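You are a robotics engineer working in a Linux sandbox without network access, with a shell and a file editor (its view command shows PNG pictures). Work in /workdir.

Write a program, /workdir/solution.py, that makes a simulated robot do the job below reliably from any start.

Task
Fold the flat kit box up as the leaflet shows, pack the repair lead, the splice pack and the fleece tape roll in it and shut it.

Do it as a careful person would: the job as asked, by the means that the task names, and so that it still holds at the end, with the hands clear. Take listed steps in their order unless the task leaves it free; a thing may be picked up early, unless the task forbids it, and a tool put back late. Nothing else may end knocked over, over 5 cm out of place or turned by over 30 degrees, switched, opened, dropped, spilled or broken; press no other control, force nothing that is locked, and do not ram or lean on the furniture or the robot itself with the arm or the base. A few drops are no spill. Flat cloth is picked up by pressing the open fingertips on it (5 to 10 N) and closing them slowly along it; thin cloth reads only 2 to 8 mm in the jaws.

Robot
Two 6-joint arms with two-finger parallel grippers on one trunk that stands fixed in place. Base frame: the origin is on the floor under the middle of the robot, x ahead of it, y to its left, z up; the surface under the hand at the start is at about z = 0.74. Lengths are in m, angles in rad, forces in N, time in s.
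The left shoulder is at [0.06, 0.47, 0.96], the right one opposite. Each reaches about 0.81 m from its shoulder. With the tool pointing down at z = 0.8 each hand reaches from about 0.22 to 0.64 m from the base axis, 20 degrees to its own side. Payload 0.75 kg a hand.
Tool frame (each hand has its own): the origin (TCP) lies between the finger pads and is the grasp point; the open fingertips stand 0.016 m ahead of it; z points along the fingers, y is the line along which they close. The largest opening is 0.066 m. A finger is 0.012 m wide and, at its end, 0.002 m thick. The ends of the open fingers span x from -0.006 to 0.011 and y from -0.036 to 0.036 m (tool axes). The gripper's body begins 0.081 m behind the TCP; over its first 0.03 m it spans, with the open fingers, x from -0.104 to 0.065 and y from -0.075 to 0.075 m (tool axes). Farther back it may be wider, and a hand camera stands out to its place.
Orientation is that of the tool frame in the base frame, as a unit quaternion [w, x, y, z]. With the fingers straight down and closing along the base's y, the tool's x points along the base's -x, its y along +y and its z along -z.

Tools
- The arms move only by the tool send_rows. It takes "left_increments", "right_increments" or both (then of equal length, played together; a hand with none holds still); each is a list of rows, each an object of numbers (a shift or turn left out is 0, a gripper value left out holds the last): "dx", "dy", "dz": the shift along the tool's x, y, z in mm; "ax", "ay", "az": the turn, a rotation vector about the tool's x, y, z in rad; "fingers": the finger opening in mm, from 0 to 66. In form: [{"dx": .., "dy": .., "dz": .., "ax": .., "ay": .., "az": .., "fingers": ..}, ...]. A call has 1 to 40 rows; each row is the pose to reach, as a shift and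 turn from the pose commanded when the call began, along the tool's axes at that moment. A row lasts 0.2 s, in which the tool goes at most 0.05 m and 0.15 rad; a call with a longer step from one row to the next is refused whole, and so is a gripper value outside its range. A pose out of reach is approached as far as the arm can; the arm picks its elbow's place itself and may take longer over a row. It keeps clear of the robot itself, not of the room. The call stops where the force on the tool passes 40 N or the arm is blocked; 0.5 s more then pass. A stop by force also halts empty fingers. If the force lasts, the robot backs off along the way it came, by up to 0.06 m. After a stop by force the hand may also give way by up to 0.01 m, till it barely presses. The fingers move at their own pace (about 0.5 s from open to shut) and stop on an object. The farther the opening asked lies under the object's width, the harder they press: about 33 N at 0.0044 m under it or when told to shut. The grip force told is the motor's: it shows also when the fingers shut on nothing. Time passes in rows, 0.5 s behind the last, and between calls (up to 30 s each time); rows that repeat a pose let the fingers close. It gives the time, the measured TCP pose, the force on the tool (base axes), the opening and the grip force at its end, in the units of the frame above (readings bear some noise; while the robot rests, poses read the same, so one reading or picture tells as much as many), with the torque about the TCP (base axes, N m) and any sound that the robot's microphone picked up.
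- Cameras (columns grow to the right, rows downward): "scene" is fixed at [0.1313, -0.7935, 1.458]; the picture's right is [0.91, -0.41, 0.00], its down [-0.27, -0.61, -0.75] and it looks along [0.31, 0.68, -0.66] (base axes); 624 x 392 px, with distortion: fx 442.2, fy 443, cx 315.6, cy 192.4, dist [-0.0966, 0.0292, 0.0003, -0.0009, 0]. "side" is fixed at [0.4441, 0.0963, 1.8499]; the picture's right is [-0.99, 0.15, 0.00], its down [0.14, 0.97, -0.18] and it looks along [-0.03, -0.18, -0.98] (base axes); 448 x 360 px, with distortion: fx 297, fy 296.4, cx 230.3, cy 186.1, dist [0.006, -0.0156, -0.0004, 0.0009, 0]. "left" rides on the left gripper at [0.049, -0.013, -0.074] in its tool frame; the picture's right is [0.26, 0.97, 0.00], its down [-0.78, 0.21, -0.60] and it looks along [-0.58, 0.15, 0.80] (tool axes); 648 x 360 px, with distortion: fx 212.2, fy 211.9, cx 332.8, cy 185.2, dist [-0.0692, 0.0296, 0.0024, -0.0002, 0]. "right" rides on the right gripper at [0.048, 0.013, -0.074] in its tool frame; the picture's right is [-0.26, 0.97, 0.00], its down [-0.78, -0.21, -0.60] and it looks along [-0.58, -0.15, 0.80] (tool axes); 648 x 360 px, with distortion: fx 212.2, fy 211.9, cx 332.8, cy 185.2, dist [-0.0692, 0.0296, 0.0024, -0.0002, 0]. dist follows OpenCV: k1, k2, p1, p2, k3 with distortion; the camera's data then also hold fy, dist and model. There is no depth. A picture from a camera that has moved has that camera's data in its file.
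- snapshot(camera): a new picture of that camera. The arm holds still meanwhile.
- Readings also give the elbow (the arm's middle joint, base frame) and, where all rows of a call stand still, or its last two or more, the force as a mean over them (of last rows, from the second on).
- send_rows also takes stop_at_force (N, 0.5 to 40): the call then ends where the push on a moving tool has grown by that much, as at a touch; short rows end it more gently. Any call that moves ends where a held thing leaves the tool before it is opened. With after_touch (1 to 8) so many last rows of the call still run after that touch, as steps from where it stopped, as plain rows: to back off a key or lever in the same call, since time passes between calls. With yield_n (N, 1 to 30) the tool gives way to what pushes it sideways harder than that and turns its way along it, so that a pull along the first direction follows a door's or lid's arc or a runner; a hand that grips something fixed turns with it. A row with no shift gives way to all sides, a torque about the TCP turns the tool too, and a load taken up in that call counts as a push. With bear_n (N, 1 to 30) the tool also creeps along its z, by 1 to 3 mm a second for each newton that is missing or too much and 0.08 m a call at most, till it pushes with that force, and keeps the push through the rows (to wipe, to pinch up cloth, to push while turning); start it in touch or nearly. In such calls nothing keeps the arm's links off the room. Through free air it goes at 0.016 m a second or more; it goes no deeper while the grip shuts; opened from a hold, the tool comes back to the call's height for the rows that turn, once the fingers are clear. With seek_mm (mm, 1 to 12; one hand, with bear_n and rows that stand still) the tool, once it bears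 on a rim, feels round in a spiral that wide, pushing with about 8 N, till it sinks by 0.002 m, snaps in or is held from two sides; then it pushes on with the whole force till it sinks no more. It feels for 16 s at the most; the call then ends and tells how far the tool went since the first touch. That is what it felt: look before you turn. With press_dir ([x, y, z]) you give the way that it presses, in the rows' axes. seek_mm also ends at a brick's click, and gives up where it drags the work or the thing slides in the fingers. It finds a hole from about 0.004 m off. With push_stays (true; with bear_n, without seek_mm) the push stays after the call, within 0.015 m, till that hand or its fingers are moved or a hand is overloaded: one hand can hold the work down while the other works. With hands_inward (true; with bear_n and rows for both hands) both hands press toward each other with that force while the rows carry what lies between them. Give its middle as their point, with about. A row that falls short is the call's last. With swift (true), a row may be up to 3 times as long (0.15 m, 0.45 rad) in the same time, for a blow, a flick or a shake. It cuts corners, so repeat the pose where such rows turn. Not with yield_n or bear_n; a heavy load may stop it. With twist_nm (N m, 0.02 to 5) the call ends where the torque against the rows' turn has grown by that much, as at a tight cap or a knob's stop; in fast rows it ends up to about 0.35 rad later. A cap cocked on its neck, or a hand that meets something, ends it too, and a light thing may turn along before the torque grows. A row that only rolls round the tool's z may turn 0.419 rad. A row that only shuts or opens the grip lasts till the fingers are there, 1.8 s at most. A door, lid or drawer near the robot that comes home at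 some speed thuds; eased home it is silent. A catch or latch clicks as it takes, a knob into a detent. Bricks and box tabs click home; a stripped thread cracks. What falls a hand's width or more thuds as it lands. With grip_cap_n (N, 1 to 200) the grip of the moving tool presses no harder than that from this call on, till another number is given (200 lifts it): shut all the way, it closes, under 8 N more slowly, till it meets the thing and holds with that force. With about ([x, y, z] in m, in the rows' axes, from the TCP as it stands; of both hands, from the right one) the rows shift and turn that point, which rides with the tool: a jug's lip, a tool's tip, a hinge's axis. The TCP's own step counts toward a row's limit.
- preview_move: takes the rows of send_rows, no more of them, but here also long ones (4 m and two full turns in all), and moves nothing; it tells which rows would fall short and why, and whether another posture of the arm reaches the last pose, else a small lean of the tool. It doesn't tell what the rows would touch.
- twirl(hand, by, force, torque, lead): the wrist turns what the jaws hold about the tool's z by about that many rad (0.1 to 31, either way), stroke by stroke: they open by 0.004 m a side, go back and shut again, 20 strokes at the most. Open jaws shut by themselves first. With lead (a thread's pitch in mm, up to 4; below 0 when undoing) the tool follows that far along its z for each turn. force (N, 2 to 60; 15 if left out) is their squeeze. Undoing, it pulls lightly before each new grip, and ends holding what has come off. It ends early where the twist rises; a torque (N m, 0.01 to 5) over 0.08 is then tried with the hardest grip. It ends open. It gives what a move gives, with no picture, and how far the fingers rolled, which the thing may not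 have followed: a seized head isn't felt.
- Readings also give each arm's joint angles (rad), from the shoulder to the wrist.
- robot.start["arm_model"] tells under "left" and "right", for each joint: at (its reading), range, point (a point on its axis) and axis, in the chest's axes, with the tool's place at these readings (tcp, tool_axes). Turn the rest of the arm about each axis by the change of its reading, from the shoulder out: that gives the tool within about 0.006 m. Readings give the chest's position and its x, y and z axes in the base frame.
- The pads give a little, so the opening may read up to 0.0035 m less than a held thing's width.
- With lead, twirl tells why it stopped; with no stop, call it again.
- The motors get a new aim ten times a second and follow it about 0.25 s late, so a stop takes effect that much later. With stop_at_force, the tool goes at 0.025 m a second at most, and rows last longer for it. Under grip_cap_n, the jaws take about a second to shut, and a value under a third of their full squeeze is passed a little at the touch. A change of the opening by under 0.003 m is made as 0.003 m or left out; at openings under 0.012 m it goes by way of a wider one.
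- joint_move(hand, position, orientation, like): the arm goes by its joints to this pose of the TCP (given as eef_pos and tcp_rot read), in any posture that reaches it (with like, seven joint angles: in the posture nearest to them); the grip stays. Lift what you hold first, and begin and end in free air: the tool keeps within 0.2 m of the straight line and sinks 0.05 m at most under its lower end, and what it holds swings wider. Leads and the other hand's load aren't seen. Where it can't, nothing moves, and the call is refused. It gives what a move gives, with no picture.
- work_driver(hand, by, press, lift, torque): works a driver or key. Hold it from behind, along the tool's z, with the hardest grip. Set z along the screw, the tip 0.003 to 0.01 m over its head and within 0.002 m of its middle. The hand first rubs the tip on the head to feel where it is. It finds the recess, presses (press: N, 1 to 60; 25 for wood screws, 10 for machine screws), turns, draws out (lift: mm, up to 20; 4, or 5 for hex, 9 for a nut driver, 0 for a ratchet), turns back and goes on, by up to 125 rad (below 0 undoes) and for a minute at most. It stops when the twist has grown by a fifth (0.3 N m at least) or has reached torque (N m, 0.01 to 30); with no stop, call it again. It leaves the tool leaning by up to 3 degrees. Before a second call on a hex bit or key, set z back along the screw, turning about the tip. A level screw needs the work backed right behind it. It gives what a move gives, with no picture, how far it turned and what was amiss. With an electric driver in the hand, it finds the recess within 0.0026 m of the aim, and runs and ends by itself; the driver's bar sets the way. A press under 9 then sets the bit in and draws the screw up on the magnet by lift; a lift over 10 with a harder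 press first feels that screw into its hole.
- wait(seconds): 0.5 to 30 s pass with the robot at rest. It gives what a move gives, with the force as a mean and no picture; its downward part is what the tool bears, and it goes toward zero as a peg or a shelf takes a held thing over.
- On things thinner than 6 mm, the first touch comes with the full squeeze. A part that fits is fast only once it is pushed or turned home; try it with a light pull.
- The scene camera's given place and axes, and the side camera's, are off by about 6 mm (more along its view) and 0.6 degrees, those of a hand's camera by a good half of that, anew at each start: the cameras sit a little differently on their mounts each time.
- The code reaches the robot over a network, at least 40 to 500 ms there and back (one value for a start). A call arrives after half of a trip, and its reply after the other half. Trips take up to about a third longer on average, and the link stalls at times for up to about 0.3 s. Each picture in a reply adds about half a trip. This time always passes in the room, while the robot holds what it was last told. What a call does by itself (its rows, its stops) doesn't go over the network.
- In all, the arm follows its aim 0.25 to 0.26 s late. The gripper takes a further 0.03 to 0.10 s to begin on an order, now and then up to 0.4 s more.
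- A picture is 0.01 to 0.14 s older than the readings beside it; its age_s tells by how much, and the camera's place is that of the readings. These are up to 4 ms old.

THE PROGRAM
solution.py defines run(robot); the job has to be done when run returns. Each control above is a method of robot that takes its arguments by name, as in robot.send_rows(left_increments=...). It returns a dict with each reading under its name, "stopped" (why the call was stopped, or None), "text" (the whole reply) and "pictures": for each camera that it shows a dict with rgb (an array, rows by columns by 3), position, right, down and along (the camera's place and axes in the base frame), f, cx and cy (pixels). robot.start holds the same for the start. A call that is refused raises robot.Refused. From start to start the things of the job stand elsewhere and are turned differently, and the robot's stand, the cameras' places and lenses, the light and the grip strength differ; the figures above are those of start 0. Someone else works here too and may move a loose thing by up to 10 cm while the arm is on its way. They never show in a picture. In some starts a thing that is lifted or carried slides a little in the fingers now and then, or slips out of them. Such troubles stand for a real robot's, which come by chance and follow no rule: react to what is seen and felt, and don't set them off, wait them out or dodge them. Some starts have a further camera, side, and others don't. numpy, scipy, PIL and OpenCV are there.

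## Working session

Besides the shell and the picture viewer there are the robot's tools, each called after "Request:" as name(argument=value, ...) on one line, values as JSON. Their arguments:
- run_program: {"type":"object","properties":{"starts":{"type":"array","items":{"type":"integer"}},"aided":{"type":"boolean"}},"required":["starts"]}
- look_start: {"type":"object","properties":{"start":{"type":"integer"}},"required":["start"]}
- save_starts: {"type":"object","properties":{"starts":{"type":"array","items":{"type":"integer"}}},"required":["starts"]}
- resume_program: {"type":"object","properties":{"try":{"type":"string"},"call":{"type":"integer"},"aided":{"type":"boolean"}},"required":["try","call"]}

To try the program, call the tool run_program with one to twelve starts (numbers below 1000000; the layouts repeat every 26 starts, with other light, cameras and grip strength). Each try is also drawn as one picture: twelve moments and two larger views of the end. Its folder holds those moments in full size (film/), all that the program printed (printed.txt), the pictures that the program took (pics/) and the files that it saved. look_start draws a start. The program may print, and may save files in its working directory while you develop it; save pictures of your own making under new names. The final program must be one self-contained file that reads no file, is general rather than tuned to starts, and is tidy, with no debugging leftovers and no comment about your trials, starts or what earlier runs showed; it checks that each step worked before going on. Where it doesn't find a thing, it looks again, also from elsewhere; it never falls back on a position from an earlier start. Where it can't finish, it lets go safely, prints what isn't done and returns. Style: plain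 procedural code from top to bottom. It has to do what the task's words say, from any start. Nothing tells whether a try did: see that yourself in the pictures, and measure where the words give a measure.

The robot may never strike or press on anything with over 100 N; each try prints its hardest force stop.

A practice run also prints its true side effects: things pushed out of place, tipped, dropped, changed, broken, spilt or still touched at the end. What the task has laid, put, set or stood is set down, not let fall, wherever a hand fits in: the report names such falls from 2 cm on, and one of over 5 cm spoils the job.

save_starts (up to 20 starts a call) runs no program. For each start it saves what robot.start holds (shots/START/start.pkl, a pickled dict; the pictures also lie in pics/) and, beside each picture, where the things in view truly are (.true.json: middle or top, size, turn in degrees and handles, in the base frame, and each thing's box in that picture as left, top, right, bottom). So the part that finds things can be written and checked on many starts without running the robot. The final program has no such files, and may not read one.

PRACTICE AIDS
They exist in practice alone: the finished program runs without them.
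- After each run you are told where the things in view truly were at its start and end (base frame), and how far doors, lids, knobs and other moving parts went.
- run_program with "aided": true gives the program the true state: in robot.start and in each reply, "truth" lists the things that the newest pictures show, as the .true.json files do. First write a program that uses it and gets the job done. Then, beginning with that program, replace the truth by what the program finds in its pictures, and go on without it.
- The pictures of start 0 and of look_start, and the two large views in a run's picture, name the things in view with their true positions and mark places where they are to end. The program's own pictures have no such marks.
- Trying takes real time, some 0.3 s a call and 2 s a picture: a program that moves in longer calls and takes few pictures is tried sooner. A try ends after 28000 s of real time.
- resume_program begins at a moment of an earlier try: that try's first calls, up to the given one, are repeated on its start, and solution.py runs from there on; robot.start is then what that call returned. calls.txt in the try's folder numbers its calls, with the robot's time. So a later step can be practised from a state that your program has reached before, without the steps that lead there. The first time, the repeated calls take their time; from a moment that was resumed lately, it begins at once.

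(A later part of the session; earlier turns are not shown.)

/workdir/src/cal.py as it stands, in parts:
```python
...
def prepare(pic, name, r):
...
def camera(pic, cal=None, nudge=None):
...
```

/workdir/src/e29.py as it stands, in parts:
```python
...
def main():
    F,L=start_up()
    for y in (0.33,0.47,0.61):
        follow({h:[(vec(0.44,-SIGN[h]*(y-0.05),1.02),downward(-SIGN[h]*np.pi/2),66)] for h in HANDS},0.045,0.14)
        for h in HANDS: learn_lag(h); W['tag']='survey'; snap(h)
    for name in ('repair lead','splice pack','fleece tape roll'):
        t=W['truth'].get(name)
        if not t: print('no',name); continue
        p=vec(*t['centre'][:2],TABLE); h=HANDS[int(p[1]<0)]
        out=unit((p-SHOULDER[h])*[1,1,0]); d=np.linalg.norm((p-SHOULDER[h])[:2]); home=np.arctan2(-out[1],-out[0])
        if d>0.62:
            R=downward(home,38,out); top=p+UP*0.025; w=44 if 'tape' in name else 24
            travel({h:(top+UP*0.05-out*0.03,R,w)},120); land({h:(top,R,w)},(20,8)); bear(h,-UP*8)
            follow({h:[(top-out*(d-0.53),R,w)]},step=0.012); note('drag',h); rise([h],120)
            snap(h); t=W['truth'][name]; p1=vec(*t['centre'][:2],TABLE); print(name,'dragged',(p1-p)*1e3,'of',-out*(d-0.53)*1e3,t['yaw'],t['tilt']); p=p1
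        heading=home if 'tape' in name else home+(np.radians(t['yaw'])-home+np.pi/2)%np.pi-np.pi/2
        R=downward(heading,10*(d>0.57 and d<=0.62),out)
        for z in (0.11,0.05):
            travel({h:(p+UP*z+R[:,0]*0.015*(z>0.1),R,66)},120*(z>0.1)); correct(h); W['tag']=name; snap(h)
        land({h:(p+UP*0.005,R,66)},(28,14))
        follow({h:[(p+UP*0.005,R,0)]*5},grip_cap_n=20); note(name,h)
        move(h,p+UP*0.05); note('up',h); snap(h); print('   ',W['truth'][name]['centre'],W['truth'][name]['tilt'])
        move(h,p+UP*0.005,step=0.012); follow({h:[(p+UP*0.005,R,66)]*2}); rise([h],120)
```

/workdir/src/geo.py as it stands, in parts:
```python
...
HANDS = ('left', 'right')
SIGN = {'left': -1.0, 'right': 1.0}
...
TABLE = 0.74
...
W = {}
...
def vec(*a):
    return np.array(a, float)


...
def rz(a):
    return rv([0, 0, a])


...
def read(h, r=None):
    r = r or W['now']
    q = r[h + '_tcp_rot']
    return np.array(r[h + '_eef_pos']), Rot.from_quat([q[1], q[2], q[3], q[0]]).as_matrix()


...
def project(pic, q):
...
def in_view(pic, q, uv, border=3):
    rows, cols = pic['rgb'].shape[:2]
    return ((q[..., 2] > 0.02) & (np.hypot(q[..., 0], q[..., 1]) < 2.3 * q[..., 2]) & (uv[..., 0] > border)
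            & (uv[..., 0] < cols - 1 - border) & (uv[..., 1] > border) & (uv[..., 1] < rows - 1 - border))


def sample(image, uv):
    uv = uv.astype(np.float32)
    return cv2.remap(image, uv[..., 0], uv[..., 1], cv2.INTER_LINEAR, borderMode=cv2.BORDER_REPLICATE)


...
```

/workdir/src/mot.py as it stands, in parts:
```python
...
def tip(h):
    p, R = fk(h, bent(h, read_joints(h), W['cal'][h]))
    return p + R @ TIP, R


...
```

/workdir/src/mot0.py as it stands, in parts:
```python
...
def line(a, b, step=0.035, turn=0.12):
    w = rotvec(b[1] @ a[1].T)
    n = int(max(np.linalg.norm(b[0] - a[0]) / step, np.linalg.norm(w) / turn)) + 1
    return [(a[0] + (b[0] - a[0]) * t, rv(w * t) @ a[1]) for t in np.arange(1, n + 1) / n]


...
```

View /workdir/v/a.jpg

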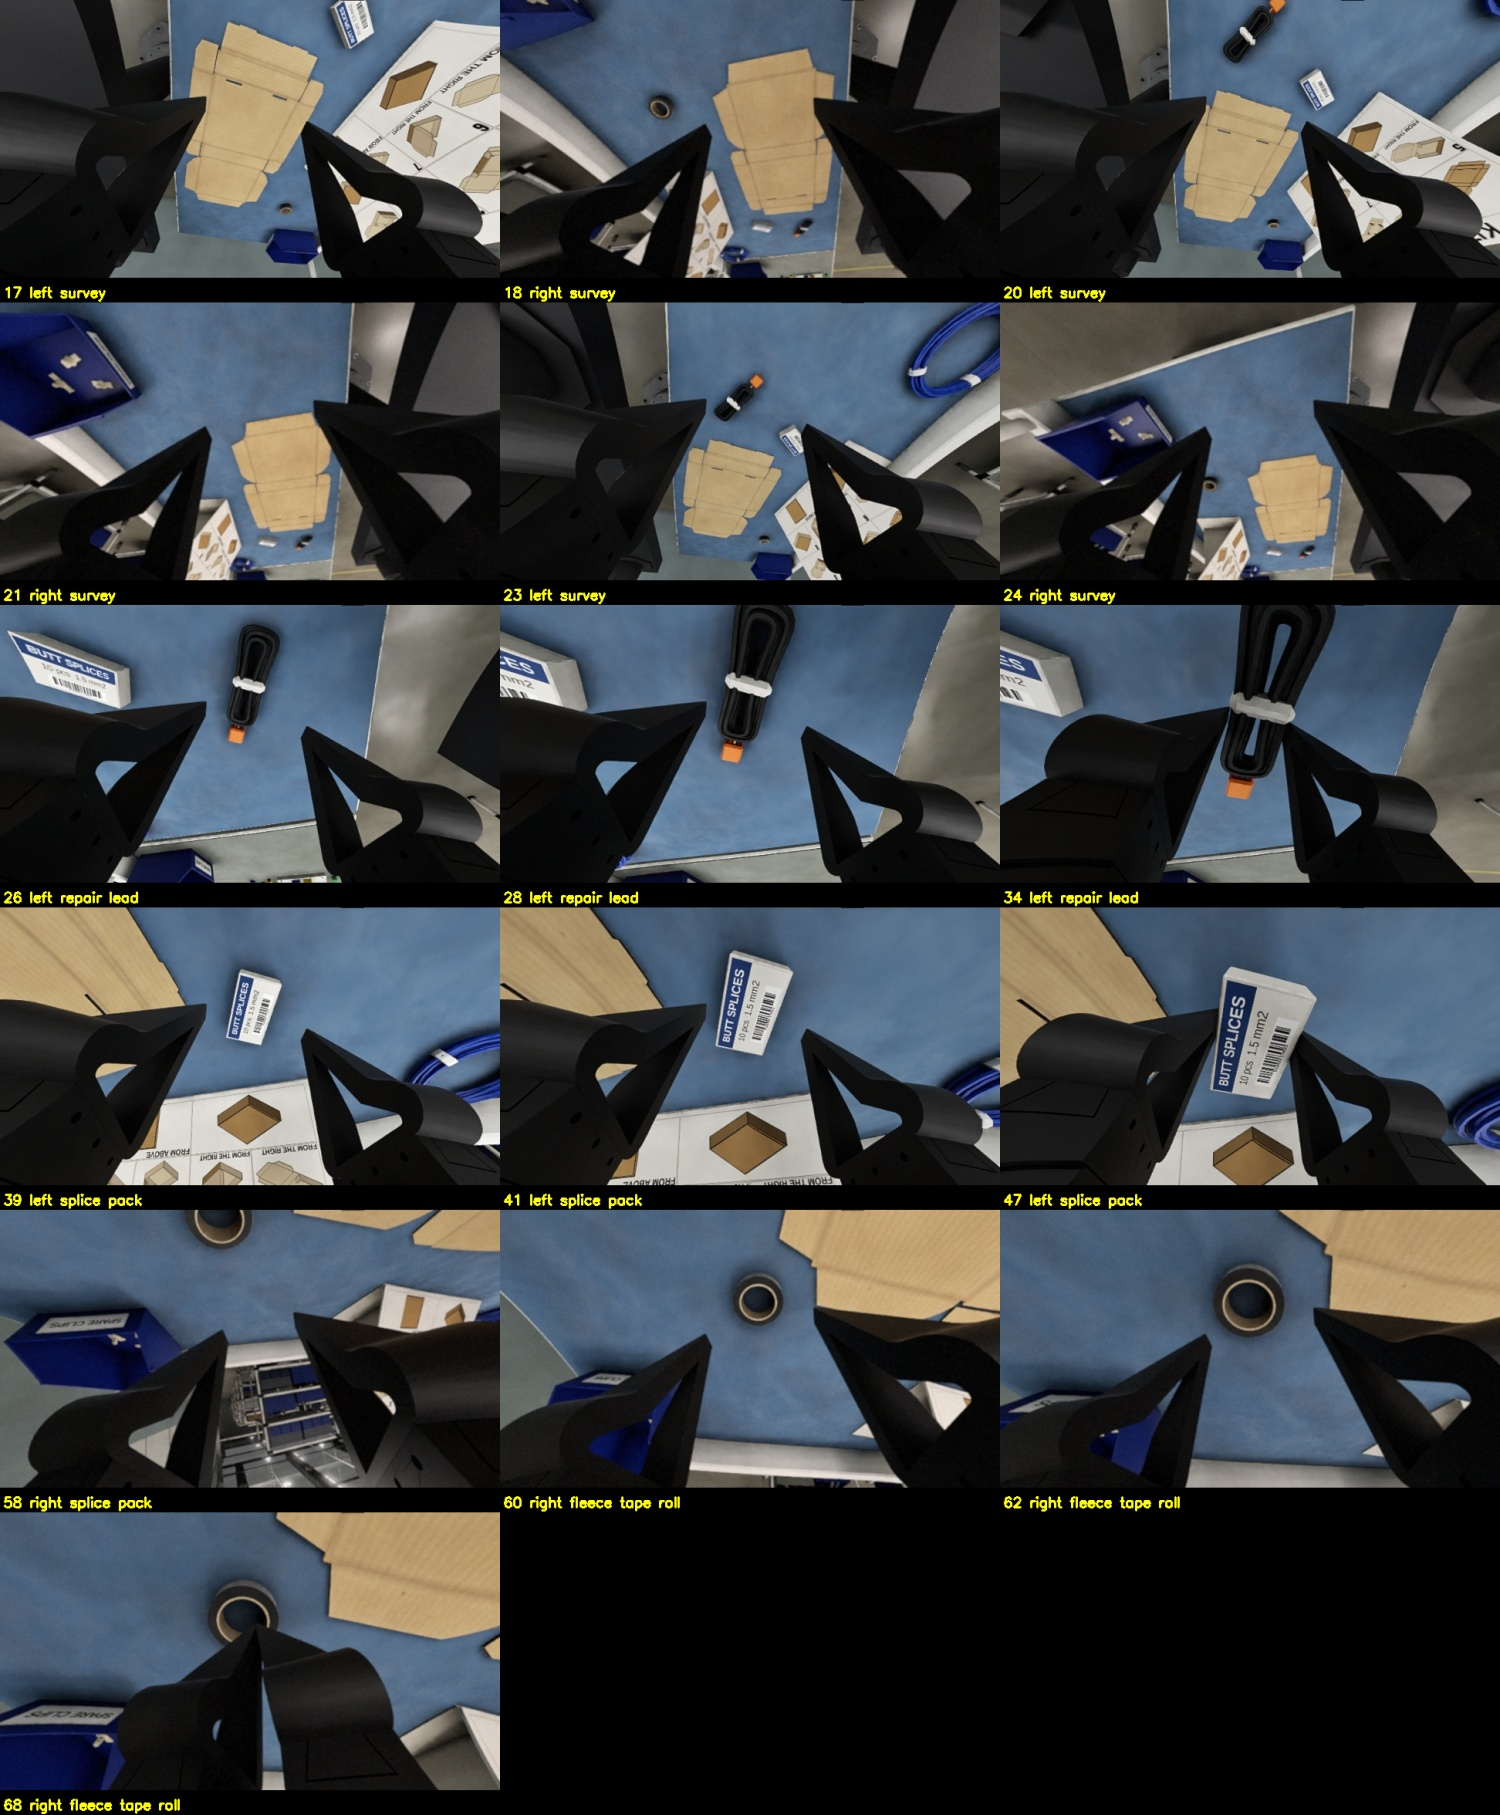

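```bash
cd /workdir && cat > an_m.py <<'E'
import pickle,sys
for f in ('geo','cal','mot','trk'): exec(open('src/%s.py'%f).read())
L=pickle.load(open(sys.argv[1]+'/log.pkl','rb')); h=sys.argv[2]; lo,hi=map(int,sys.argv[3].split('-'))
for e in L:
    if e[0]=='snap':
        W.update(e[7])
        if lo<=e[5]<=hi and e[4]: print('snap',e[5],e[1],[(t['name'][:6],np.round(np.array(t['centre'])*1e3).tolist(),t['yaw'],t['tilt']) for t in e[4] if 'kit' not in t['name']])
    if e[0]=='move' and lo<=e[4]<=hi:
        W['now']=e[2]; p,R=tip(h); print(e[4],(p*1e3).round(1),'w%.1f g%.0f'%(e[2][h+'_grip_width']*1e3,e[2][h+'_grasp_force']),'F',np.round(e[2][h+'_wrist_force']),'z',R[:,2].round(2),'y',R[:,1].round(2),e[2]['stopped'])
E
python3 an_m.py runs/052_start21 right 58-72; python3 an_m.py runs/052_start8 right 24-64; python3 an_m.py runs/052_start9 right 59-68
```

```text
snap 58 right [('repair', [405.0, 467.0, 750.0], 60.0, 0), ('splice', [584.0, 387.0, 751.0], 144.0, 0), ('fleece', [563.0, -282.0, 749.0], -48.0, 0)]
59 [ 549.9 -290.5  845.3] w66.0 g0 F [-20.  -6.  -0.] z [ 0.   -0.01 -1.  ] y [-0.37  0.93 -0.01] None
snap 60 right [('repair', [405.0, 467.0, 750.0], 60.0, 0), ('splice', [584.0, 387.0, 751.0], 144.0, 0), ('fleece', [563.0, -282.0, 749.0], -48.0, 0), ('harnes', [779.0, -446.0, 752.0], -20.0, 0)]
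61 [ 564.4 -282.   791.1] w66.0 g0 F [-17.  -7.   2.] z [ 0.01 -0.   -1.  ] y [-0.37  0.93 -0.01] None
snap 62 right [('repair', [405.0, 467.0, 750.0], 60.0, 0), ('splice', [584.0, 387.0, 751.0], 144.0, 0), ('fleece', [563.0, -282.0, 749.0], -48.0, 0), ('harnes', [779.0, -446.0, 752.0], -20.0, 0)]
63 [ 564.7 -281.2  776.2] w66.0 g0 F [5. 1. 5.] z [ 0.01 -0.   -1.  ] y [-0.37  0.93 -0.  ] None
64 [ 563.5 -281.2  759.9] w66.0 g0 F [6. 2. 4.] z [ 0.01  0.   -1.  ] y [-0.37  0.93 -0.  ] None
65 [ 564.5 -281.2  757. ] w66.0 g0 F [-20.  -7.  19.] z [ 0.01  0.   -1.  ] y [-0.36  0.93 -0.  ] None
66 [ 565.5 -270.9  757.5] w0.0 g3 F [-18.  -3.  16.] z [ 0.01  0.02 -1.  ] y [-0.37  0.93  0.01] None
67 [ 561.6 -281.2  785.2] w0.0 g0 F [-2. -0. -7.] z [-0.01  0.   -1.  ] y [-0.37  0.93  0.01] None
snap 68 right [('repair', [405.0, 467.0, 750.0], 60.0, 0), ('splice', [584.0, 387.0, 751.0], 144.0, 0), ('fleece', [570.0, -284.0, 749.0], -48.0, 0), ('harnes', [779.0, -446.0, 752.0], -20.0, 0)]
69 [ 564.7 -282.8  745.6] w0.0 g0 F [3. 1. 7.] z [ 0.  0. -1.] y [-0.37  0.93  0.  ] None
70 [ 565.4 -283.4  745.1] w20.0 g0 F [-4. -1.  7.] z [ 0.  0. -1.] y [-0.37  0.93 -0.  ] None
71 [ 562.1 -284.2  858.2] w20.2 g0 F [-3. -1. -8.] z [-0.01  0.   -1.  ] y [-0.36  0.93  0.01] None
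snap 24 right [('repair', [344.0, 404.0, 750.0], 124.0, 0), ('splice', [474.0, 462.0, 751.0], -110.0, 0), ('fleece', [457.0, -417.0, 749.0], 39.0, 0), ('harnes', [779.0, -496.0, 752.0], -20.0, 0)]
25 [ 438.3 -561.  1017.7] w65.9 g0 F [-9.  3. -4.] z [-0.01  0.01 -1.  ] y [-1.   -0.    0.01] None
snap 26 left [('repair', [344.0, 404.0, 750.0], 124.0, 0), ('splice', [474.0, 462.0, 751.0], -110.0, 0), ('fleece', [457.0, -417.0, 749.0], 39.0, 0), ('harnes', [779.0, -496.0, 752.0], -20.0, 0)]
27 [ 438.3 -561.  1017.7] w65.9 g0 F [-9.  3. -4.] z [-0.01  0.01 -1.  ] y [-1.   -0.    0.01] None
snap 28 left [('repair', [344.0, 404.0, 750.0], 124.0, 0), ('splice', [474.0, 462.0, 751.0], -110.0, 0), ('fleece', [457.0, -417.0, 749.0], 39.0, 0), ('harnes', [779.0, -496.0, 752.0], -20.0, 0)]
29 [ 438.7 -561.2 1018.3] w65.9 g0 F [-8.  2. -3.] z [-0.01  0.01 -1.  ] y [-1.   -0.    0.01] None
30 [ 438.8 -561.2 1017.9] w65.9 g0 F [-8.  3. -2.] z [-0.01  0.01 -1.  ] y [-1.   -0.    0.01] None
31 [ 438.8 -561.2 1017.9] w65.9 g0 F [-7.  2. -2.] z [-0.01  0.01 -1.  ] y [-1.   -0.    0.01] None
32 [ 438.7 -560.7 1018.2] w65.9 g0 F [-6.  1. -2.] z [-0.01  0.01 -1.  ] y [-1.   -0.    0.01] None
33 [ 438.7 -560.7 1018.2] w65.9 g0 F [-7.  2. -1.] z [-0.01  0.01 -1.  ] y [-1.   -0.    0.01] None
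snap 34 left [('repair', [344.0, 403.0, 799.0], 124.0, 0), ('splice', [474.0, 462.0, 751.0], -110.0, 0), ('fleece', [457.0, -417.0, 749.0], 39.0, 0), ('harnes', [779.0, -496.0, 752.0], -20.0, 0)]
35 [ 438.7 -560.7 1018.2] w65.9 g0 F [-5.  1. -2.] z [-0.01  0.01 -1.  ] y [-1.   -0.    0.01] None
36 [ 438.5 -561.5 1018.2] w65.9 g0 F [-4.  2. -1.] z [-0.01  0.01 -1.  ] y [-1.    0.    0.01] None
37 [ 438.6 -561.5 1017.4] w65.9 g0 F [-6.  1. -0.] z [-0.01  0.01 -1.  ] y [-1.    0.    0.01] None
38 [ 439.1 -561.6 1018. ] w65.9 g0 F [-5.  1. -0.] z [-0.01  0.01 -1.  ] y [-1.    0.    0.01] None
snap 39 left [('repair', [341.0, 404.0, 750.0], 124.0, 0), ('splice', [474.0, 462.0, 751.0], -110.0, 0), ('fleece', [457.0, -417.0, 749.0], 39.0, 0), ('wire c', [820.0, 620.0, 753.0], -25.0, 0), ('harnes', [779.0, -496.0, 752.0], -20.0, 0)]
40 [ 439.1 -561.6 1018. ] w65.9 g0 F [-4.  0. -1.] z [-0.01  0.01 -1.  ] y [-1.    0.    0.01] None
snap 41 left [('repair', [341.0, 404.0, 750.0], 124.0, 0), ('splice', [474.0, 462.0, 751.0], -110.0, 0), ('fleece', [457.0, -417.0, 749.0], 39.0, 0), ('wire c', [820.0, 620.0, 753.0], -25.0, 0), ('harnes', [779.0, -496.0, 752.0], -20.0, 0)]
42 [ 439.1 -561.6 1018. ] w65.9 g0 F [-4.  1. -1.] z [-0.01  0.01 -1.  ] y [-1.    0.    0.01] None
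43 [ 439.1 -561.6 1018. ] w65.9 g0 F [-4.  1. -0.] z [-0.01  0.01 -1.  ] y [-1.    0.    0.01] None
44 [ 439.1 -561.6 1018. ] w65.9 g0 F [-4.  1. -2.] z [-0.01  0.01 -1.  ] y [-1.    0.    0.01] None
45 [ 439.2 -561.6 1017.2] w65.9 g0 F [-4.  1. -1.] z [-0.01  0.01 -1.  ] y [-1.    0.    0.01] None
46 [ 439.2 -561.6 1017.2] w65.9 g0 F [-4.  1. -0.] z [-0.01  0.01 -1.  ] y [-1.    0.    0.01] None
snap 47 left [('repair', [341.0, 404.0, 750.0], 124.0, 0), ('splice', [471.0, 462.0, 795.0], -110.0, 1), ('fleece', [457.0, -417.0, 749.0], 39.0, 0), ('wire c', [820.0, 620.0, 753.0], -25.0, 0), ('harnes', [779.0, -496.0, 752.0], -20.0, 0)]
48 [ 439.2 -561.6 1017.2] w65.9 g0 F [-3.  1.  0.] z [-0.01  0.01 -1.  ] y [-1.    0.    0.01] None
49 [ 439.2 -561.6 1017.2] w65.9 g0 F [-3.  1.  0.] z [-0.01  0.01 -1.  ] y [-1.    0.    0.01] None
50 [ 439.2 -561.6 1017.2] w65.9 g0 F [-3. -0. -1.] z [-0.01  0.01 -1.  ] y [-1.    0.    0.01] None
51 [ 441.3 -418.3  849.4] w65.9 g0 F [ 2. -1.  5.] z [-0.01  0.   -1.  ] y [-0.13  0.99  0.  ] None
snap 52 right [('repair', [341.0, 404.0, 750.0], 124.0, 0), ('splice', [472.0, 461.0, 751.0], -110.0, 0), ('fleece', [457.0, -417.0, 749.0], 39.0, 0), ('harnes', [779.0, -496.0, 752.0], -20.0, 0), ('parts ', [800.0, -520.0, 790.0], -88.0, 0)]
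53 [ 460.3 -415.3  790.8] w65.9 g0 F [-11.  -2.   4.] z [ 0.01  0.   -1.  ] y [-0.13  0.99  0.  ] None
snap 54 right [('repair', [341.0, 404.0, 750.0], 124.0, 0), ('splice', [472.0, 461.0, 751.0], -110.0, 0), ('fleece', [508.0, -447.0, 749.0], 37.0, 0), ('harnes', [779.0, -496.0, 752.0], -20.0, 0), ('harnes', [801.0, -548.0, 752.0], 10.0, 0), ('parts ', [800.0, -520.0, 790.0], -88.0, 0)]
55 [ 458.1 -415.1  774. ] w65.9 g0 F [3. 0. 5.] z [ 0. -0. -1.] y [-0.13  0.99 -0.  ] None
56 [ 456.8 -414.6  759.2] w65.9 g0 F [ 2. -0.  4.] z [-0.    0.01 -1.  ] y [-0.14  0.99  0.01] None
57 [ 456.5 -416.8  743.9] w65.9 g0 F [3. 1. 5.] z [-0.  0. -1.] y [-0.14  0.99  0.  ] None
58 [ 456.4 -417.4  743.7] w0.0 g6 F [0. 1. 5.] z [-0. -0. -1.] y [-0.14  0.99 -0.  ] None
59 [ 457.1 -418.6  787.7] w0.0 g5 F [-2.  0. -8.] z [-0. -0. -1.] y [-0.13  0.99 -0.  ] None
snap 60 right [('repair', [341.0, 404.0, 750.0], 124.0, 0), ('splice', [472.0, 461.0, 751.0], -110.0, 0), ('fleece', [508.0, -447.0, 749.0], 37.0, 0), ('harnes', [779.0, -496.0, 752.0], -20.0, 0), ('harnes', [801.0, -548.0, 752.0], 10.0, 0), ('parts ', [800.0, -520.0, 790.0], -88.0, 0)]
61 [ 456.3 -418.9  746.1] w0.0 g5 F [3. 1. 4.] z [ 0. -0. -1.] y [-0.13  0.99 -0.  ] None
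62 [ 454.7 -418.4  743.3] w65.7 g0 F [-3.  2.  6.] z [-0. -0. -1.] y [-0.13  0.99 -0.  ] None
63 [ 458.1 -417.8  859.5] w65.7 g0 F [ 0. -0. -7.] z [-0. -0. -1.] y [-0.13  0.99 -0.  ] None
59 [ 540.  -328.8  847.7] w66.1 g0 F [-12.  -4.   2.] z [-0.01  0.   -1.  ] y [-0.28  0.96  0.  ] None
snap 60 right [('repair', [402.0, 470.0, 750.0], 87.0, 0), ('splice', [572.0, 351.0, 751.0], -109.0, 0), ('fleece', [558.0, -323.0, 749.0], -8.0, 0), ('harnes', [779.0, -496.0, 752.0], -20.0, 0)]
61 [ 556.4 -323.8  787.1] w66.1 g0 F [-16.  -5.   3.] z [-0. -0. -1.] y [-0.28  0.96 -0.  ] None
snap 62 right [('repair', [402.0, 470.0, 750.0], 87.0, 0), ('splice', [572.0, 351.0, 751.0], -109.0, 0), ('fleece', [558.0, -323.0, 749.0], -8.0, 0), ('harnes', [779.0, -496.0, 752.0], -20.0, 0), ('parts ', [800.0, -520.0, 790.0], -88.0, 0)]
63 [ 555.  -322.1  771. ] w66.1 g0 F [2. 0. 5.] z [-0.01 -0.01 -1.  ] y [-0.28  0.96 -0.  ] None
64 [ 556.6 -321.6  759.5] w66.1 g0 F [ 3. -0.  4.] z [-0. -0. -1.] y [-0.28  0.96 -0.  ] None
65 [ 556.2 -321.7  743. ] w66.1 g0 F [3. 1. 4.] z [-0. -0. -1.] y [-0.28  0.96 -0.  ] None
66 [ 555.5 -320.2  742.5] w54.3 g22 F [-13.  -2.   5.] z [-0.01  0.   -1.  ] y [-0.29  0.96  0.01] None
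67 [ 555.8 -320.   783.6] w54.3 g22 F [-1. -1. -8.] z [-0.01  0.   -1.  ] y [-0.29  0.96  0.01] None
snap 68 right [('repair', [402.0, 470.0, 750.0], 87.0, 0), ('splice', [572.0, 351.0, 751.0], -109.0, 0), ('fleece', [558.0, -319.0, 792.0], -7.0, 0), ('harnes', [779.0, -496.0, 752.0], -20.0, 0), ('parts ', [800.0, -520.0, 790.0], -88.0, 0)]
```

```bash
cd /workdir && cat > an_i.py <<'E'
import pickle,sys
for f in ('geo','cal','mot','trk'): exec(open('src/%s.py'%f).read())
rows=[]
for s in (9,17,21,8):
    L=pickle.load(open('runs/052_start%d/log.pkl'%s,'rb')); ims=[]; seen={}
    for e in L:
        if e[0]=='snap' and e[6] and e[6]!='survey' and e[3][e[1]+'_grip_width']>0.06:
            W.update(e[7]); pic=prepare(e[2],e[1],e[3]); t=[t for t in e[4] if t['name']==e[6]]
            if not t or seen.get(e[6],0)>=2: continue
            seen[e[6]]=seen.get(e[6],0)+1
            t=t[0]; X,Y=np.meshgrid(np.arange(-90,90,0.75),np.arange(60,-60,-0.75))
            G=np.stack([X,Y,0*X+20],-1)/1e3@rz(np.radians(t['yaw'])).T+[*t['centre'][:2],TABLE]
            c,R=camera(pic); im=sample(pic['rgb'],project(pic,(G-c)@R))[...,::-1].copy()
            for k in range(-80,81,20): cv2.line(im,(int((k+90)/.75),0),(int((k+90)/.75),5),(0,255,255))
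            cv2.drawMarker(im,(120,80),(0,0,255),0,8); ims.append(im)
    rows.append(np.hstack((ims+[ims[0]*0]*6)[:6]))
cv2.imwrite('v/a.jpg',np.vstack(rows),[1,92])
E
python3 an_i.py
```

```text
(no output)
```

View /workdir/v/a.jpg

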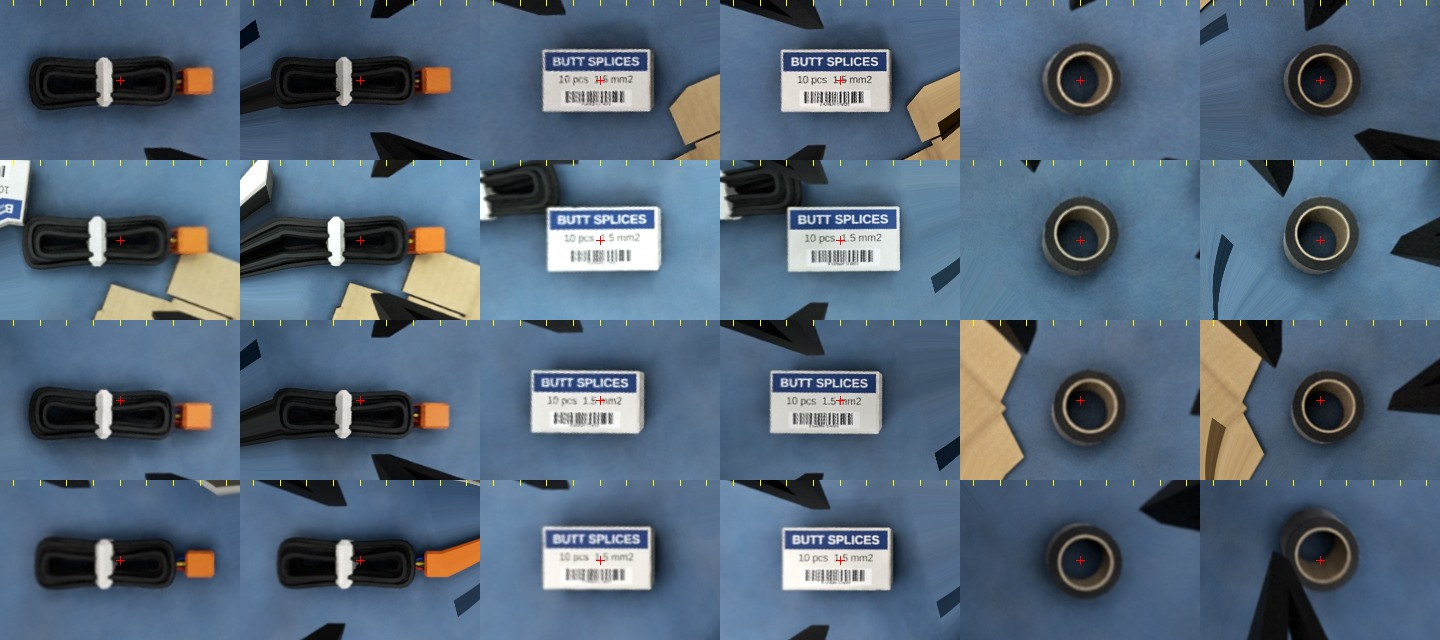

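```bash
cd /workdir && cat runs/037_start0/printed.txt runs/038_start0/printed.txt runs/039_start0/printed.txt; cat runs/031_start0/printed.txt | head -20; cat runs/043_start0/printed.txt | grep -v prise | head -50; grep -v prise runs/044_start0/printed.txt
```

```text
  wall #240 w1.9 g33 F6
  tilt Ffe=85 Fs=79 Nfe=81 Ns=80 #242 w0.0 g12 F7
  under Ffe=85 Fs=79 Nfe=81 Ns=79 #244 w0.0 g11 F14
  down Ffe=85 Fs=79 Nfe=81 Ns=91 fw=11 in=5 top=6 #246 w0.0 g12 F14
  raise Ffe=85 Fs=79 Nfe=81 Ns=90 fw=16 in=7 top=8 #248 w0.0 g12 F9
  raise Ffe=85 Fs=79 Nfe=82 Ns=89 fw=23 in=8 top=9 #250 w0.0 g11 F12
  raise Ffe=85 Fs=79 Nfe=84 Ns=89 fw=32 in=9 top=10 #252 w0.0 g12 F11
  raise Ffe=85 Fs=79 Nfe=85 Ns=89 fw=41 in=9 top=10 #254 w0.0 g12 F9
  raise Ffe=85 Fs=79 Nfe=87 Ns=89 fw=52 in=8 top=9 #256 w0.0 g11 F9
  raise Ffe=85 Fs=79 Nfe=88 Ns=90 fw=66 in=7 top=8 #258 w0.0 g12 F10
  raise Ffe=86 Fs=79 Nfe=89 Ns=90 fw=74 in=6 top=7 #260 w0.0 g11 F15
  raise Ffe=88 Fs=79 Nfe=89 Ns=90 fw=82 in=6 top=6 #262 w0.0 g11 F16
  roll 15 48 Ffe=91 Fs=79 Nfe=90 Ns=90 fw=90 in=6 top=7 #264 w47.4 g0 F6
  roll 30 48 Ffe=92 Fs=79 Nfe=94 Ns=90 fw=91 in=9 top=12 #266 w47.1 g0 F17
  roll 45 46 Ffe=95 Fs=79 Nfe=108 Ns=90 fw=91 in=11 top=26 #268 w47.1 g0 F19
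  roll 60 41 Ffe=98 Fs=79 Nfe=110 Ns=90 fw=91 in=11 top=42 #270 w41.2 g0 F21
  roll 75 37 Ffe=102 Fs=82 Nfe=112 Ns=90 fw=91 in=12 top=59 #272 w37.8 g0 F20
  roll 90 37 Ffe=103 Fs=85 Nfe=112 Ns=90 fw=91 in=15 top=68 #274 w37.2 g0 F29
  roll 105 37 Ffe=103 Fs=86 Nfe=106 Ns=90 fw=91 in=20 top=71 #276 w36.3 g0 F38
  call 277 stopped in row 2 (left hand): force at 40 N 
  roll 120 38 Ffe=103 Fs=88 Nfe=102 Ns=90 fw=91 in=16 top=78 #278 w37.5 g0 F14
  roll 135 36 Ffe=92 Fs=91 Nfe=90 Ns=90 fw=91 in=34 top=99 #280 w34.1 g0 F13
  roll 150 31 Ffe=90 Fs=91 Nfe=90 Ns=90 fw=90 in=50 top=98 #282 w27.0 g5 F6
  roll 165 23 Ffe=90 Fs=90 Nfe=90 Ns=90 fw=90 in=59 top=97 #284 w21.4 g13 F17
  roll 180 15 Ffe=90 Fs=90 Nfe=90 Ns=90 fw=89 in=68 top=92 #286 w19.5 g26 F21
  open Ffe=90 Fs=89 Nfe=90 Ns=89 fw=88 in=56 top=93 #289 w29.8 g0 F10
fit #293 q0.55 402 26 178.0 d9 2 -0.0
end #295 Fbe=84 Ffe=85 Nbe=83 Nfe=82 Ns=79 fw=53 in=34 top=56 |393 24 741 178 t0
  deep Ffe=90 Fs=90 Nfe=90 Ns=90 fw=90 in=44 top=97 #284 w35.0 g4 F15
  close 28 Ffe=90 Fs=90 Nfe=90 Ns=90 fw=90 in=54 top=98 #287 w26.4 g6 F18
  close 22 Ffe=90 Fs=90 Nfe=90 Ns=91 fw=89 in=64 top=95 #290 w20.5 g27 F7
  close 16 Ffe=90 Fs=90 Nfe=90 Ns=91 fw=89 in=66 top=94 #292 w20.5 g27 F20
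  close 10 Ffe=90 Fs=89 Nfe=90 Ns=91 fw=89 in=69 top=92 #294 w20.1 g26 F20
  close 0 Ffe=90 Fs=89 Nfe=90 Ns=91 fw=89 in=72 top=90 #296 w19.2 g30 F18
  close 0 Ffe=90 Fs=89 Nfe=90 Ns=91 fw=89 in=73 top=89 #298 w18.9 g29 F16
  lean 4 Ffe=90 Fs=88 Nfe=90 Ns=91 fw=89 in=90 top=78 #300 w15.2 g32 F12
  lean 8 Ffe=90 Fs=88 Nfe=90 Ns=91 fw=90 in=105 top=70 #302 w11.8 g21 F17
  open Ffe=90 Fs=88 Nfe=90 Ns=91 fw=89 in=105 top=70 #305 w29.8 g0 F2
  resync [-15. -25. -16.  -8.   5.  47.] #306 w29.8 g0 F8
fit #309 q0.61 405 8 178.6 d7 2 0.6
end #311 Fbe=84 Ffe=90 Fs=88 Nbe=84 Nfe=90 Ns=91 fw=89 in=105 top=70 |398 6 741 178 t0
  lean 8 Fs=88 Ns=91 fw=90 in=108 top=70 #304 w10.9 g33 F19
  lean 10 Fs=88 Ns=91 fw=90 in=109 top=69 #306 w10.9 g33 F18
  lean 12 Fs=88 Ns=91 fw=90 in=108 top=68 #308 w11.8 g33 F18
  lean 6 Fs=88 Ns=91 fw=90 in=108 top=70 #310 w9.9 g33 F23
  lean 2 Fs=88 Ns=91 fw=90 in=109 top=70 #312 w9.3 g33 F22
  lean -2 Fs=89 Ns=91 fw=90 in=105 top=75 #314 w8.4 g33 F18
  call 315 heard: click, click
  lean -6 Fs=89 Ns=91 fw=90 in=101 top=80 #316 w9.0 g33 F25
  lean -10 Fs=89 Ns=91 fw=90 in=100 top=80 #318 w9.9 g33 F24
  open Fs=89 Ns=91 fw=90 in=99 top=80 #321 w30.1 g0 F5
  resync [-13. -29. -11.   1.   5.  43.] #322 w29.8 g0 F9
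fit #325 q0.61 406 8 179.1 d7 1 0.1
end #327 Fbe=84 Ffe=90 Fs=89 Nbe=84 Ns=91 fw=90 in=99 top=80 |399 7 741 179 t0
  ear Fs=72 Nbe=84 Ns=73 #207 w63.9 g0 F8
  ear Fbe=84 Fs=72 Nbe=84 Ns=73 #215 w63.9 g0 F8
  side Fbe=84 Fs=92 Nbe=84 Ns=73 #220 w65.1 g4 F30
  side Fbe=84 Fs=80 Nbe=84 Ns=92 #226 w65.4 g5 F23
fit #231 q0.74 402 18 181.4 d9 2 0.4 nebaea 79/84 fabaea 78/84 nesi 78/92? fasi 80/80?
Traceback (most recent call last):
  File "solution.py", line 879, in run
    begin(robot); W['calls']=0; LOG.append(('start',robot.start)); main()
                                                                   ~~~~^^
  File "solution.py", line 932, in main
    print(crease_up(F,'top',11))
          ~~~~~~~~~^^^^^^^^^^^^
  File "solution.py", line 792, in crease_up
    travel({h: above(jaws(crease, -3, crease['length'] + 15), 60)}, 90)
    ~~~~~~^^^^^^^^^^^^^^^^^^^^^^^^^^^^^^^^^^^^^^^^^^^^^^^^^^^^^^^^^^^^^
  File "solution.py", line 674, in travel
fit #336 q0.58 401 57 179.5 d7 2 0.5
  bench -4.8 #355 w66.0 g0 F9
  call 358 stopped in row 7 (right hand): force at 40 N 
fit #363 q0.61 405 59 181.1 d4 1 1.1 newi 17/20
  call 365 stopped in row 7 (left hand): force at 40 N  (hand on the other arm)
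  resync [-40. -33.  18. -29. -26.  35.] #371 w65.7 g0 F4
  lift Nlw=49 #376 w66.0 g1 F13
  top Nlw=152 #381 w66.0 g1 F15
fit #388 q0.65 405 65 180.6 d6 0 0.6 newi 94/92
True
  bench -2.2 #399 w65.7 g0 F26
fit #407 q0.67 401 66 179.8 d5 2 0.8 fawi 10/8
  bench -1.8 #417 w65.7 g0 F23
fit #425 q0.48 390 70 177.9 d6 1 1.9 fawi 61/11
  call 427 stopped in row 7 (left hand): force at 40 N  (hand on the other arm)
  resync [-39.  -4.  14.  -3.  -5.  -0.] #434 w65.7 g0 F14
  top Flw=11 Nlw=92 #440 w65.7 g0 F6
fit #447 q0.62 387 76 176.3 d6 0 0.3 fawi 15/11
  call 450 stopped in row 2 (left hand): force at 40 N  (hand on the other arm)
  resync [-1. 38.  0. 16. -7. -6.] #450 w59.8 g0 F24
  call 451 stopped in row 5 (left hand): force at 40 N  (hand on the other arm)
  resync [ -1.  38. -31.   4.  -5.  -4.] #451 w59.8 g0 F3
  call 453 stopped in row 2 (left hand): force at 40 N  (hand on the other arm)
  call 455 stopped in row 2 (right hand): force at 46 N 
  lift Flw=8 Nlw=92 #460 w66.0 g0 F18
  top Flw=8 Nlw=92 #465 w66.0 g0 F6
fit #472 q0.30 373 126 179.4 d25 -12 -3.6 fawi 14/8
fit #483 q0.69 382 79 182.5 d8 2 -0.5
  call 485 stopped in row 10 (left hand): force at 40 N  (hand on the other arm)
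  resync [-36.  12.   5. -21.  -8.  13.] #491 w65.7 g0 F16
  lift Flw=36 Nlw=92 #496 w66.0 g1 F27
  top Flw=156 Nlw=92 #502 w66.0 g1 F11
fit #509 q0.66 378 81 181.6 d8 -1 0.6 fawi 97/98
True
end #511 Fbe=84 Flw=98 Fs=89 Nbe=83 Nlw=92 Ns=91 in=99 top=80 |370 82 742 -179 t0
fit #520 q0.69 397 118 180.8 d9 2 -0.2
  bench -2.8 #533 w65.4 g0 F13
fit #541 q0.75 397 130 181.1 d8 2 0.1 fl 15/16
  lift flap=51 #554 w66.0 g0 F13
  top flap=106 #558 w66.0 g0 F11
fit #565 q0.67 396 137 180.7 d9 3 -0.3 fl 60/64
True
end #567 Fbe=83 Flw=97 Fs=89 Nbe=83 Nlw=92 Ns=90 flap=64 in=99 top=80 |387 134 742 -179 t0
```

```bash
cd /workdir && cat > src/see.py <<'E'


# Each thing's length, width and height in mm.
THINGS = {'repair lead': (142, 38, 20), 'splice pack': (80, 46, 22), 'fleece tape roll': (55, 55, 19)}
# The left camera's view of the open fingers, in units of its focal length; the right camera's is the mirror image.
OWN_FINGERS = ([(-2, -0.4), (-0.65, -0.29), (-0.26, -0.32), (-0.28, -0.15), (-0.75, 0.7), (-0.75, 1.2), (-2, 1.2)],
               [(0.22, -0.1), (0.3, -0.17), (0.8, 0.15), (1.25, 0.27), (2, 1.2), (0.42, 1.2), (0.33, 0.45)])


def unhidden(pic):
    mask = np.ones(pic['value'].shape, np.float32)
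    for corners in OWN_FINGERS if pic['name'] in HANDS else ():
        corners = np.array(corners) * [-SIGN[pic['name']], 1] * pic['f'] + [pic['cx'] + (SIGN[pic['name']] + 1) * 0, pic['cy']]
        cv2.fillPoly(mask, [np.round(corners).astype(np.int32)], 0)
    return mask


def shades(pic):
    """For each pixel, between -1 and 1, how far it is dark, white, orange, deep blue, tan, and bare bench or card."""
    if 'shades' not in pic:
        warm, known = pic['warm'], unhidden(pic)
        plain = (np.abs(warm + 0.25) < 0.13) & (known > 0) & (pic['value'] > 60)
        card = (np.abs(warm - 0.22) < 0.1) & (known > 0) & (pic['value'] > 90)
        level = pic['value'] / np.median(np.r_[pic['value'][plain], pic['value'][card] / 1.45, 130])

        def ramp(x, low, high):
            return np.clip((x - low) / (high - low), 0, 1)
        dark = np.maximum(ramp(level, 0.45, 0.3), ramp(level, 0.85, 0.6) * ramp(np.abs(warm), 0.17, 0.1))
        white = ramp(level, 0.75, 1.05) * ramp(np.abs(warm), 0.16, 0.09)
        orange, blue = ramp(warm, 0.32, 0.42), ramp(warm, -0.34, -0.44)
        tan = ramp(warm, 0.03, 0.12) * ramp(level, 0.45, 0.7)
        ground = 1 - np.max([dark, white, orange, ramp(warm, -0.45, -0.55)], 0)
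        pic['shades'] = (np.dstack([dark, white, orange, blue, tan, ground]) * 2 - 1).astype(np.float32), known
    return pic['shades']


def pattern(name, u, v):
    """The weight of each shade over a thing's top and around it, u mm along and v mm across it from its middle."""
    def patch(middle, half, across, half_across):
        return (np.abs(u - middle) < half) & (np.abs(v - across) < half_across)
    if name == 'repair lead':
        parts = {0: (0.3, patch(-13, 54, 0, 17) & ~patch(-12, 8, 0, 20)), 1: (0.15, patch(-12, 5, 0, 17)),
                 2: (0.2, patch(60, 10, 0, 9)), 5: (0.35, patch(0, 82, 0, 30) & ~patch(0, 72, 0, 20))}
    elif name == 'splice pack':
        parts = {1: (0.45, patch(0, 39, -7, 15)), 3: (0.1, patch(0, 38, 15, 6)), 5: (0.45, patch(0, 52, 0, 35) & ~patch(0, 41, 0, 24))}
    else:
        r = np.hypot(u, v)
        parts = {0: (0.4, np.abs(r - 24.7) < 2.6), 4: (0.2, np.abs(r - 20) < 1.6), 5: (0.4, np.abs(r - 34) < 5.5)}
    return {k: (weight * area / area.sum()).astype(np.float32) for k, (weight, area) in parts.items()}


def match_thing(name, pics, middle, half, step, yaws):
    """The best score and pose (x, y, yaw) of a thing's top among the places within half (x, y) of the middle."""
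    margin = int((THINGS[name][0] / 2 + 18) / step)
    X, Y = np.meshgrid(*[m + np.arange(-int(d / step) - margin, int(d / step) + margin + 1) * step / 1e3 for m, d in zip(middle, half)])
    top = np.stack([X, Y, 0 * X + TABLE + THINGS[name][2] / 1e3], -1)
    total, weight = 0, 0
    for pic in pics:
        c, R = camera(pic)
        q = (top - c) @ R
        uv = project(pic, q)
        maps, known = shades(pic)
        trust = in_view(pic, q, uv) * sample(known, uv) * (pic['f'] * (c[2] - TABLE) / ((top - c) ** 2).sum(-1)) ** 2
        total, weight = total + np.stack([sample(maps[..., k].copy(), uv) for k in range(6)]) * trust, weight + trust
    seen = (total / (weight + 1e4)).astype(np.float32)
    offsets = np.stack(np.meshgrid(*[np.arange(-margin, margin + 1) * step] * 2), -1)
    best = (-1, None)
    for yaw in yaws if name != 'fleece tape roll' else (0,):
        parts = pattern(name, *np.moveaxis(offsets @ rz(yaw)[:2, :2], -1, 0))
        score = sum(cv2.matchTemplate(seen[k], part, cv2.TM_CCORR) for k, part in parts.items())
        i, j = np.unravel_index(score.argmax(), score.shape)
        if score[i, j] > best[0]:
            best = (score[i, j], vec(X[0, j + margin], Y[i + margin, 0], yaw))
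    return best


def spot(name, pics, middle=(0.5, 0), half=(300, 680)):
    """Finds a thing in the pictures and notes its pose."""
    score, pose = match_thing(name, pics, middle, half, 3, np.radians(np.arange(0, 360, 8)))
    score, pose = match_thing(name, pics, pose[:2], (6, 6), 1, pose[2] + np.radians(np.arange(-6, 7, 1.5)))
    note_spot(name, score, pose)
    if score > 0.5:
        W['things'][name] = pose
    return score > 0.5
E
cat > an_j.py <<'E'
import pickle,sys,time
for f in ('geo','cal','mot','trk','see'): exec(open('src/%s.py'%f).read())
def note_spot(n,s,p):
    t=T.get(n); 
    print('  %s %.2f'%(n[:4],s),((p[:2]-t['centre'][:2])*1e3).round(),'%.0f'%((np.degrees(p[2])-t['yaw']+180)%360-180) if 'tape' not in n else '',end='')
ims=[]
for s in (9,17,21,8):
    L=pickle.load(open('runs/052_start%d/log.pkl'%s,'rb')); S=[e for e in L if e[0]=='snap']
    sv=[e for e in S if e[5]<=24]; W.update(sv[-1][7]); W['things']={}
    T={t['name']:t for e in sv for t in e[4]}
    pics=[prepare(e[2],e[1],e[3]) for e in sv]; scene=prepare(L[0][1]['pictures']['scene'],'scene',L[0][1])
    for tag,P in (('cal',pics[:10]),('sv1',pics[10:12]),('sv2',pics[12:14]),('sv3',pics[14:16]),('all',pics),('scene',[scene])):
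        t0=time.time(); print(s,tag,end='')
        for n in THINGS: spot(n,P)
        print(' %.1fs'%(time.time()-t0))
    for e in S:
        if e[6] in THINGS and e[3][e[1]+'_grip_width']>0.06:
            T={t['name']:t for t in e[4]}; pic=prepare(e[2],e[1],e[3]); spot(e[6],[pic],T[e[6]]['centre'][:2],(120,120))
    print()
    for pic in pics[12:14]:
        m,k=shades(pic); im=pic['rgb'][...,::-1]*(0.6+0.4*k[...,None])+(1-k[...,None])*[0,0,60]
        cl=np.array([[0,0,0],[255,255,255],[0,128,255],[255,0,0],[100,180,220],[100,100,100]])[(m+[0,0,0.1,0.1,0.05,0]).argmax(2)]
        ims.append(cv2.resize(np.hstack([im,cl]).astype(np.uint8),None,fx=0.58,fy=0.58,interpolation=cv2.INTER_AREA))
cv2.imwrite('v/a.jpg',np.vstack([np.hstack(ims[i:i+2]) for i in range(0,8,2)]))
E
python3 an_j.py
```

```text
9 cal  repa 0.27 [-1. -6.] -0  spli 0.40 [-107. -463.] -174  flee 0.29 [4. 2.]  1.1s
9 sv1  repa 0.22 [  0. -37.] -179  spli 0.61 [-14.   8.] -179  flee 0.70 [4. 0.]  0.6s
9 sv2  repa 0.51 [0. 1.] 1  spli 0.58 [-15.  10.] 180  flee 0.53 [3. 0.]  0.6s
9 sv3  repa 0.90 [0. 3.] 1  spli 0.37 [ -60. -131.] -176  flee 0.45 [3. 0.]  0.6s
9 all  repa 0.85 [0. 2.] 1  spli 0.53 [-14.   9.] 180  flee 0.50 [4. 1.]  1.2s
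9 scene  repa 0.74 [-4.  4.] 1  spli 0.39 [-17.   4.] -162  flee 0.21 [3. 7.]  0.5s
  repa 0.92 [ 1. -1.] 1  repa 0.83 [ 1. -1.] 1  spli 0.74 [0. 2.] 0  spli 0.76 [0. 3.] 0  flee 0.84 [3. 0.]   flee 0.83 [3. 0.] 
17 cal  repa 0.16 [-26.  -9.] -2  spli 0.42 [11. 16.] -178  flee 0.20 [-135.  381.]  1.0s
17 sv1  repa 0.50 [-11.   2.] -2  spli 0.44 [  87. -249.] -32  flee 0.53 [4. 4.]  0.5s
17 sv2  repa 0.76 [-8.  2.] 1  spli 0.60 [12.  9.] -180  flee 0.50 [1. 4.]  0.5s
17 sv3  repa 0.24 [-6.  3.] 4  spli 0.62 [ 9. 10.] -180  flee 0.16 [-213.  310.]  0.6s
17 all  repa 0.68 [-9.  2.] 0  spli 0.61 [10. 11.] -180  flee 0.37 [2. 4.]  1.1s
17 scene  repa 0.28 [-12.   0.] -2  spli 0.41 [  83. -262.] -50  flee 0.54 [4. 3.]  0.5s
  repa 0.88 [-3.  5.] 0  repa 0.81 [-4.  6.] 0  spli 0.66 [13.  6.] -180  spli 0.67 [-1.  3.] 2  flee 0.68 [4. 3.]   flee 0.72 [5. 2.] 
21 cal  repa 0.32 [  9. -14.] 0  spli 0.45 [18.  6.] 180  flee 0.22 [-185.  405.]  0.9s
21 sv1  repa 0.15 [ 388. -569.] -43  spli 0.56 [20.  6.] 180  flee 0.51 [  2. -10.]  0.5s
21 sv2  repa 0.75 [10. -6.] -2  spli 0.64 [ 5. -3.] -1  flee 0.19 [-288.  424.]  0.5s
21 sv3  repa 0.86 [ 9. -3.] 0  spli 0.35 [-3.  2.] -1  flee 0.18 [-280.  439.]  0.5s
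21 all  repa 0.83 [ 9. -4.] 0  spli 0.59 [19.  6.] 180  flee 0.22 [-182.  408.]  1.1s
21 scene  repa 0.84 [13. -5.] -2  spli 0.64 [18.  7.] 180  flee 0.45 [ 4. -7.]  0.5s
  repa 0.88 [ 8. -7.] -2  repa 0.76 [ 8. -6.] -2  spli 0.75 [ 9. -5.] -1  spli 0.76 [10. -5.] -1  flee 0.87 [ 2. -8.]   flee 0.84 [ 1. -7.] 
8 cal  repa 0.21 [  1. -16.] -1  spli 0.48 [2. 4.] -2  flee 0.22 [ -1. 216.]  0.9s
8 sv1  repa 0.23 [  0. -17.] 1  spli 0.47 [ 179. -155.] -146  flee 0.21 [  1. 212.]  0.5s
8 sv2  repa 0.88 [5. 1.] 0  spli 0.69 [1. 0.] -0  flee 0.70 [2. 2.]  0.5s
8 sv3  repa 0.49 [8. 6.] -1  spli 0.63 [-11.   7.] -180  flee 0.55 [2. 1.]  0.5s
8 all  repa 0.78 [5. 1.] -1  spli 0.65 [2. 1.] -0  flee 0.51 [2. 2.]  1.1s
8 scene  repa 0.63 [-4.  2.] 1  spli 0.51 [-13.   7.] 179  flee 0.24 [-3.  9.]  0.5s
  repa 0.93 [2. 1.] 0  repa 0.79 [2. 1.] -1  spli 0.71 [2. 1.] -0  spli 0.73 [1. 1.] -0  flee 0.79 [4. 1.]   flee 0.50 [-1.  4.] 
```

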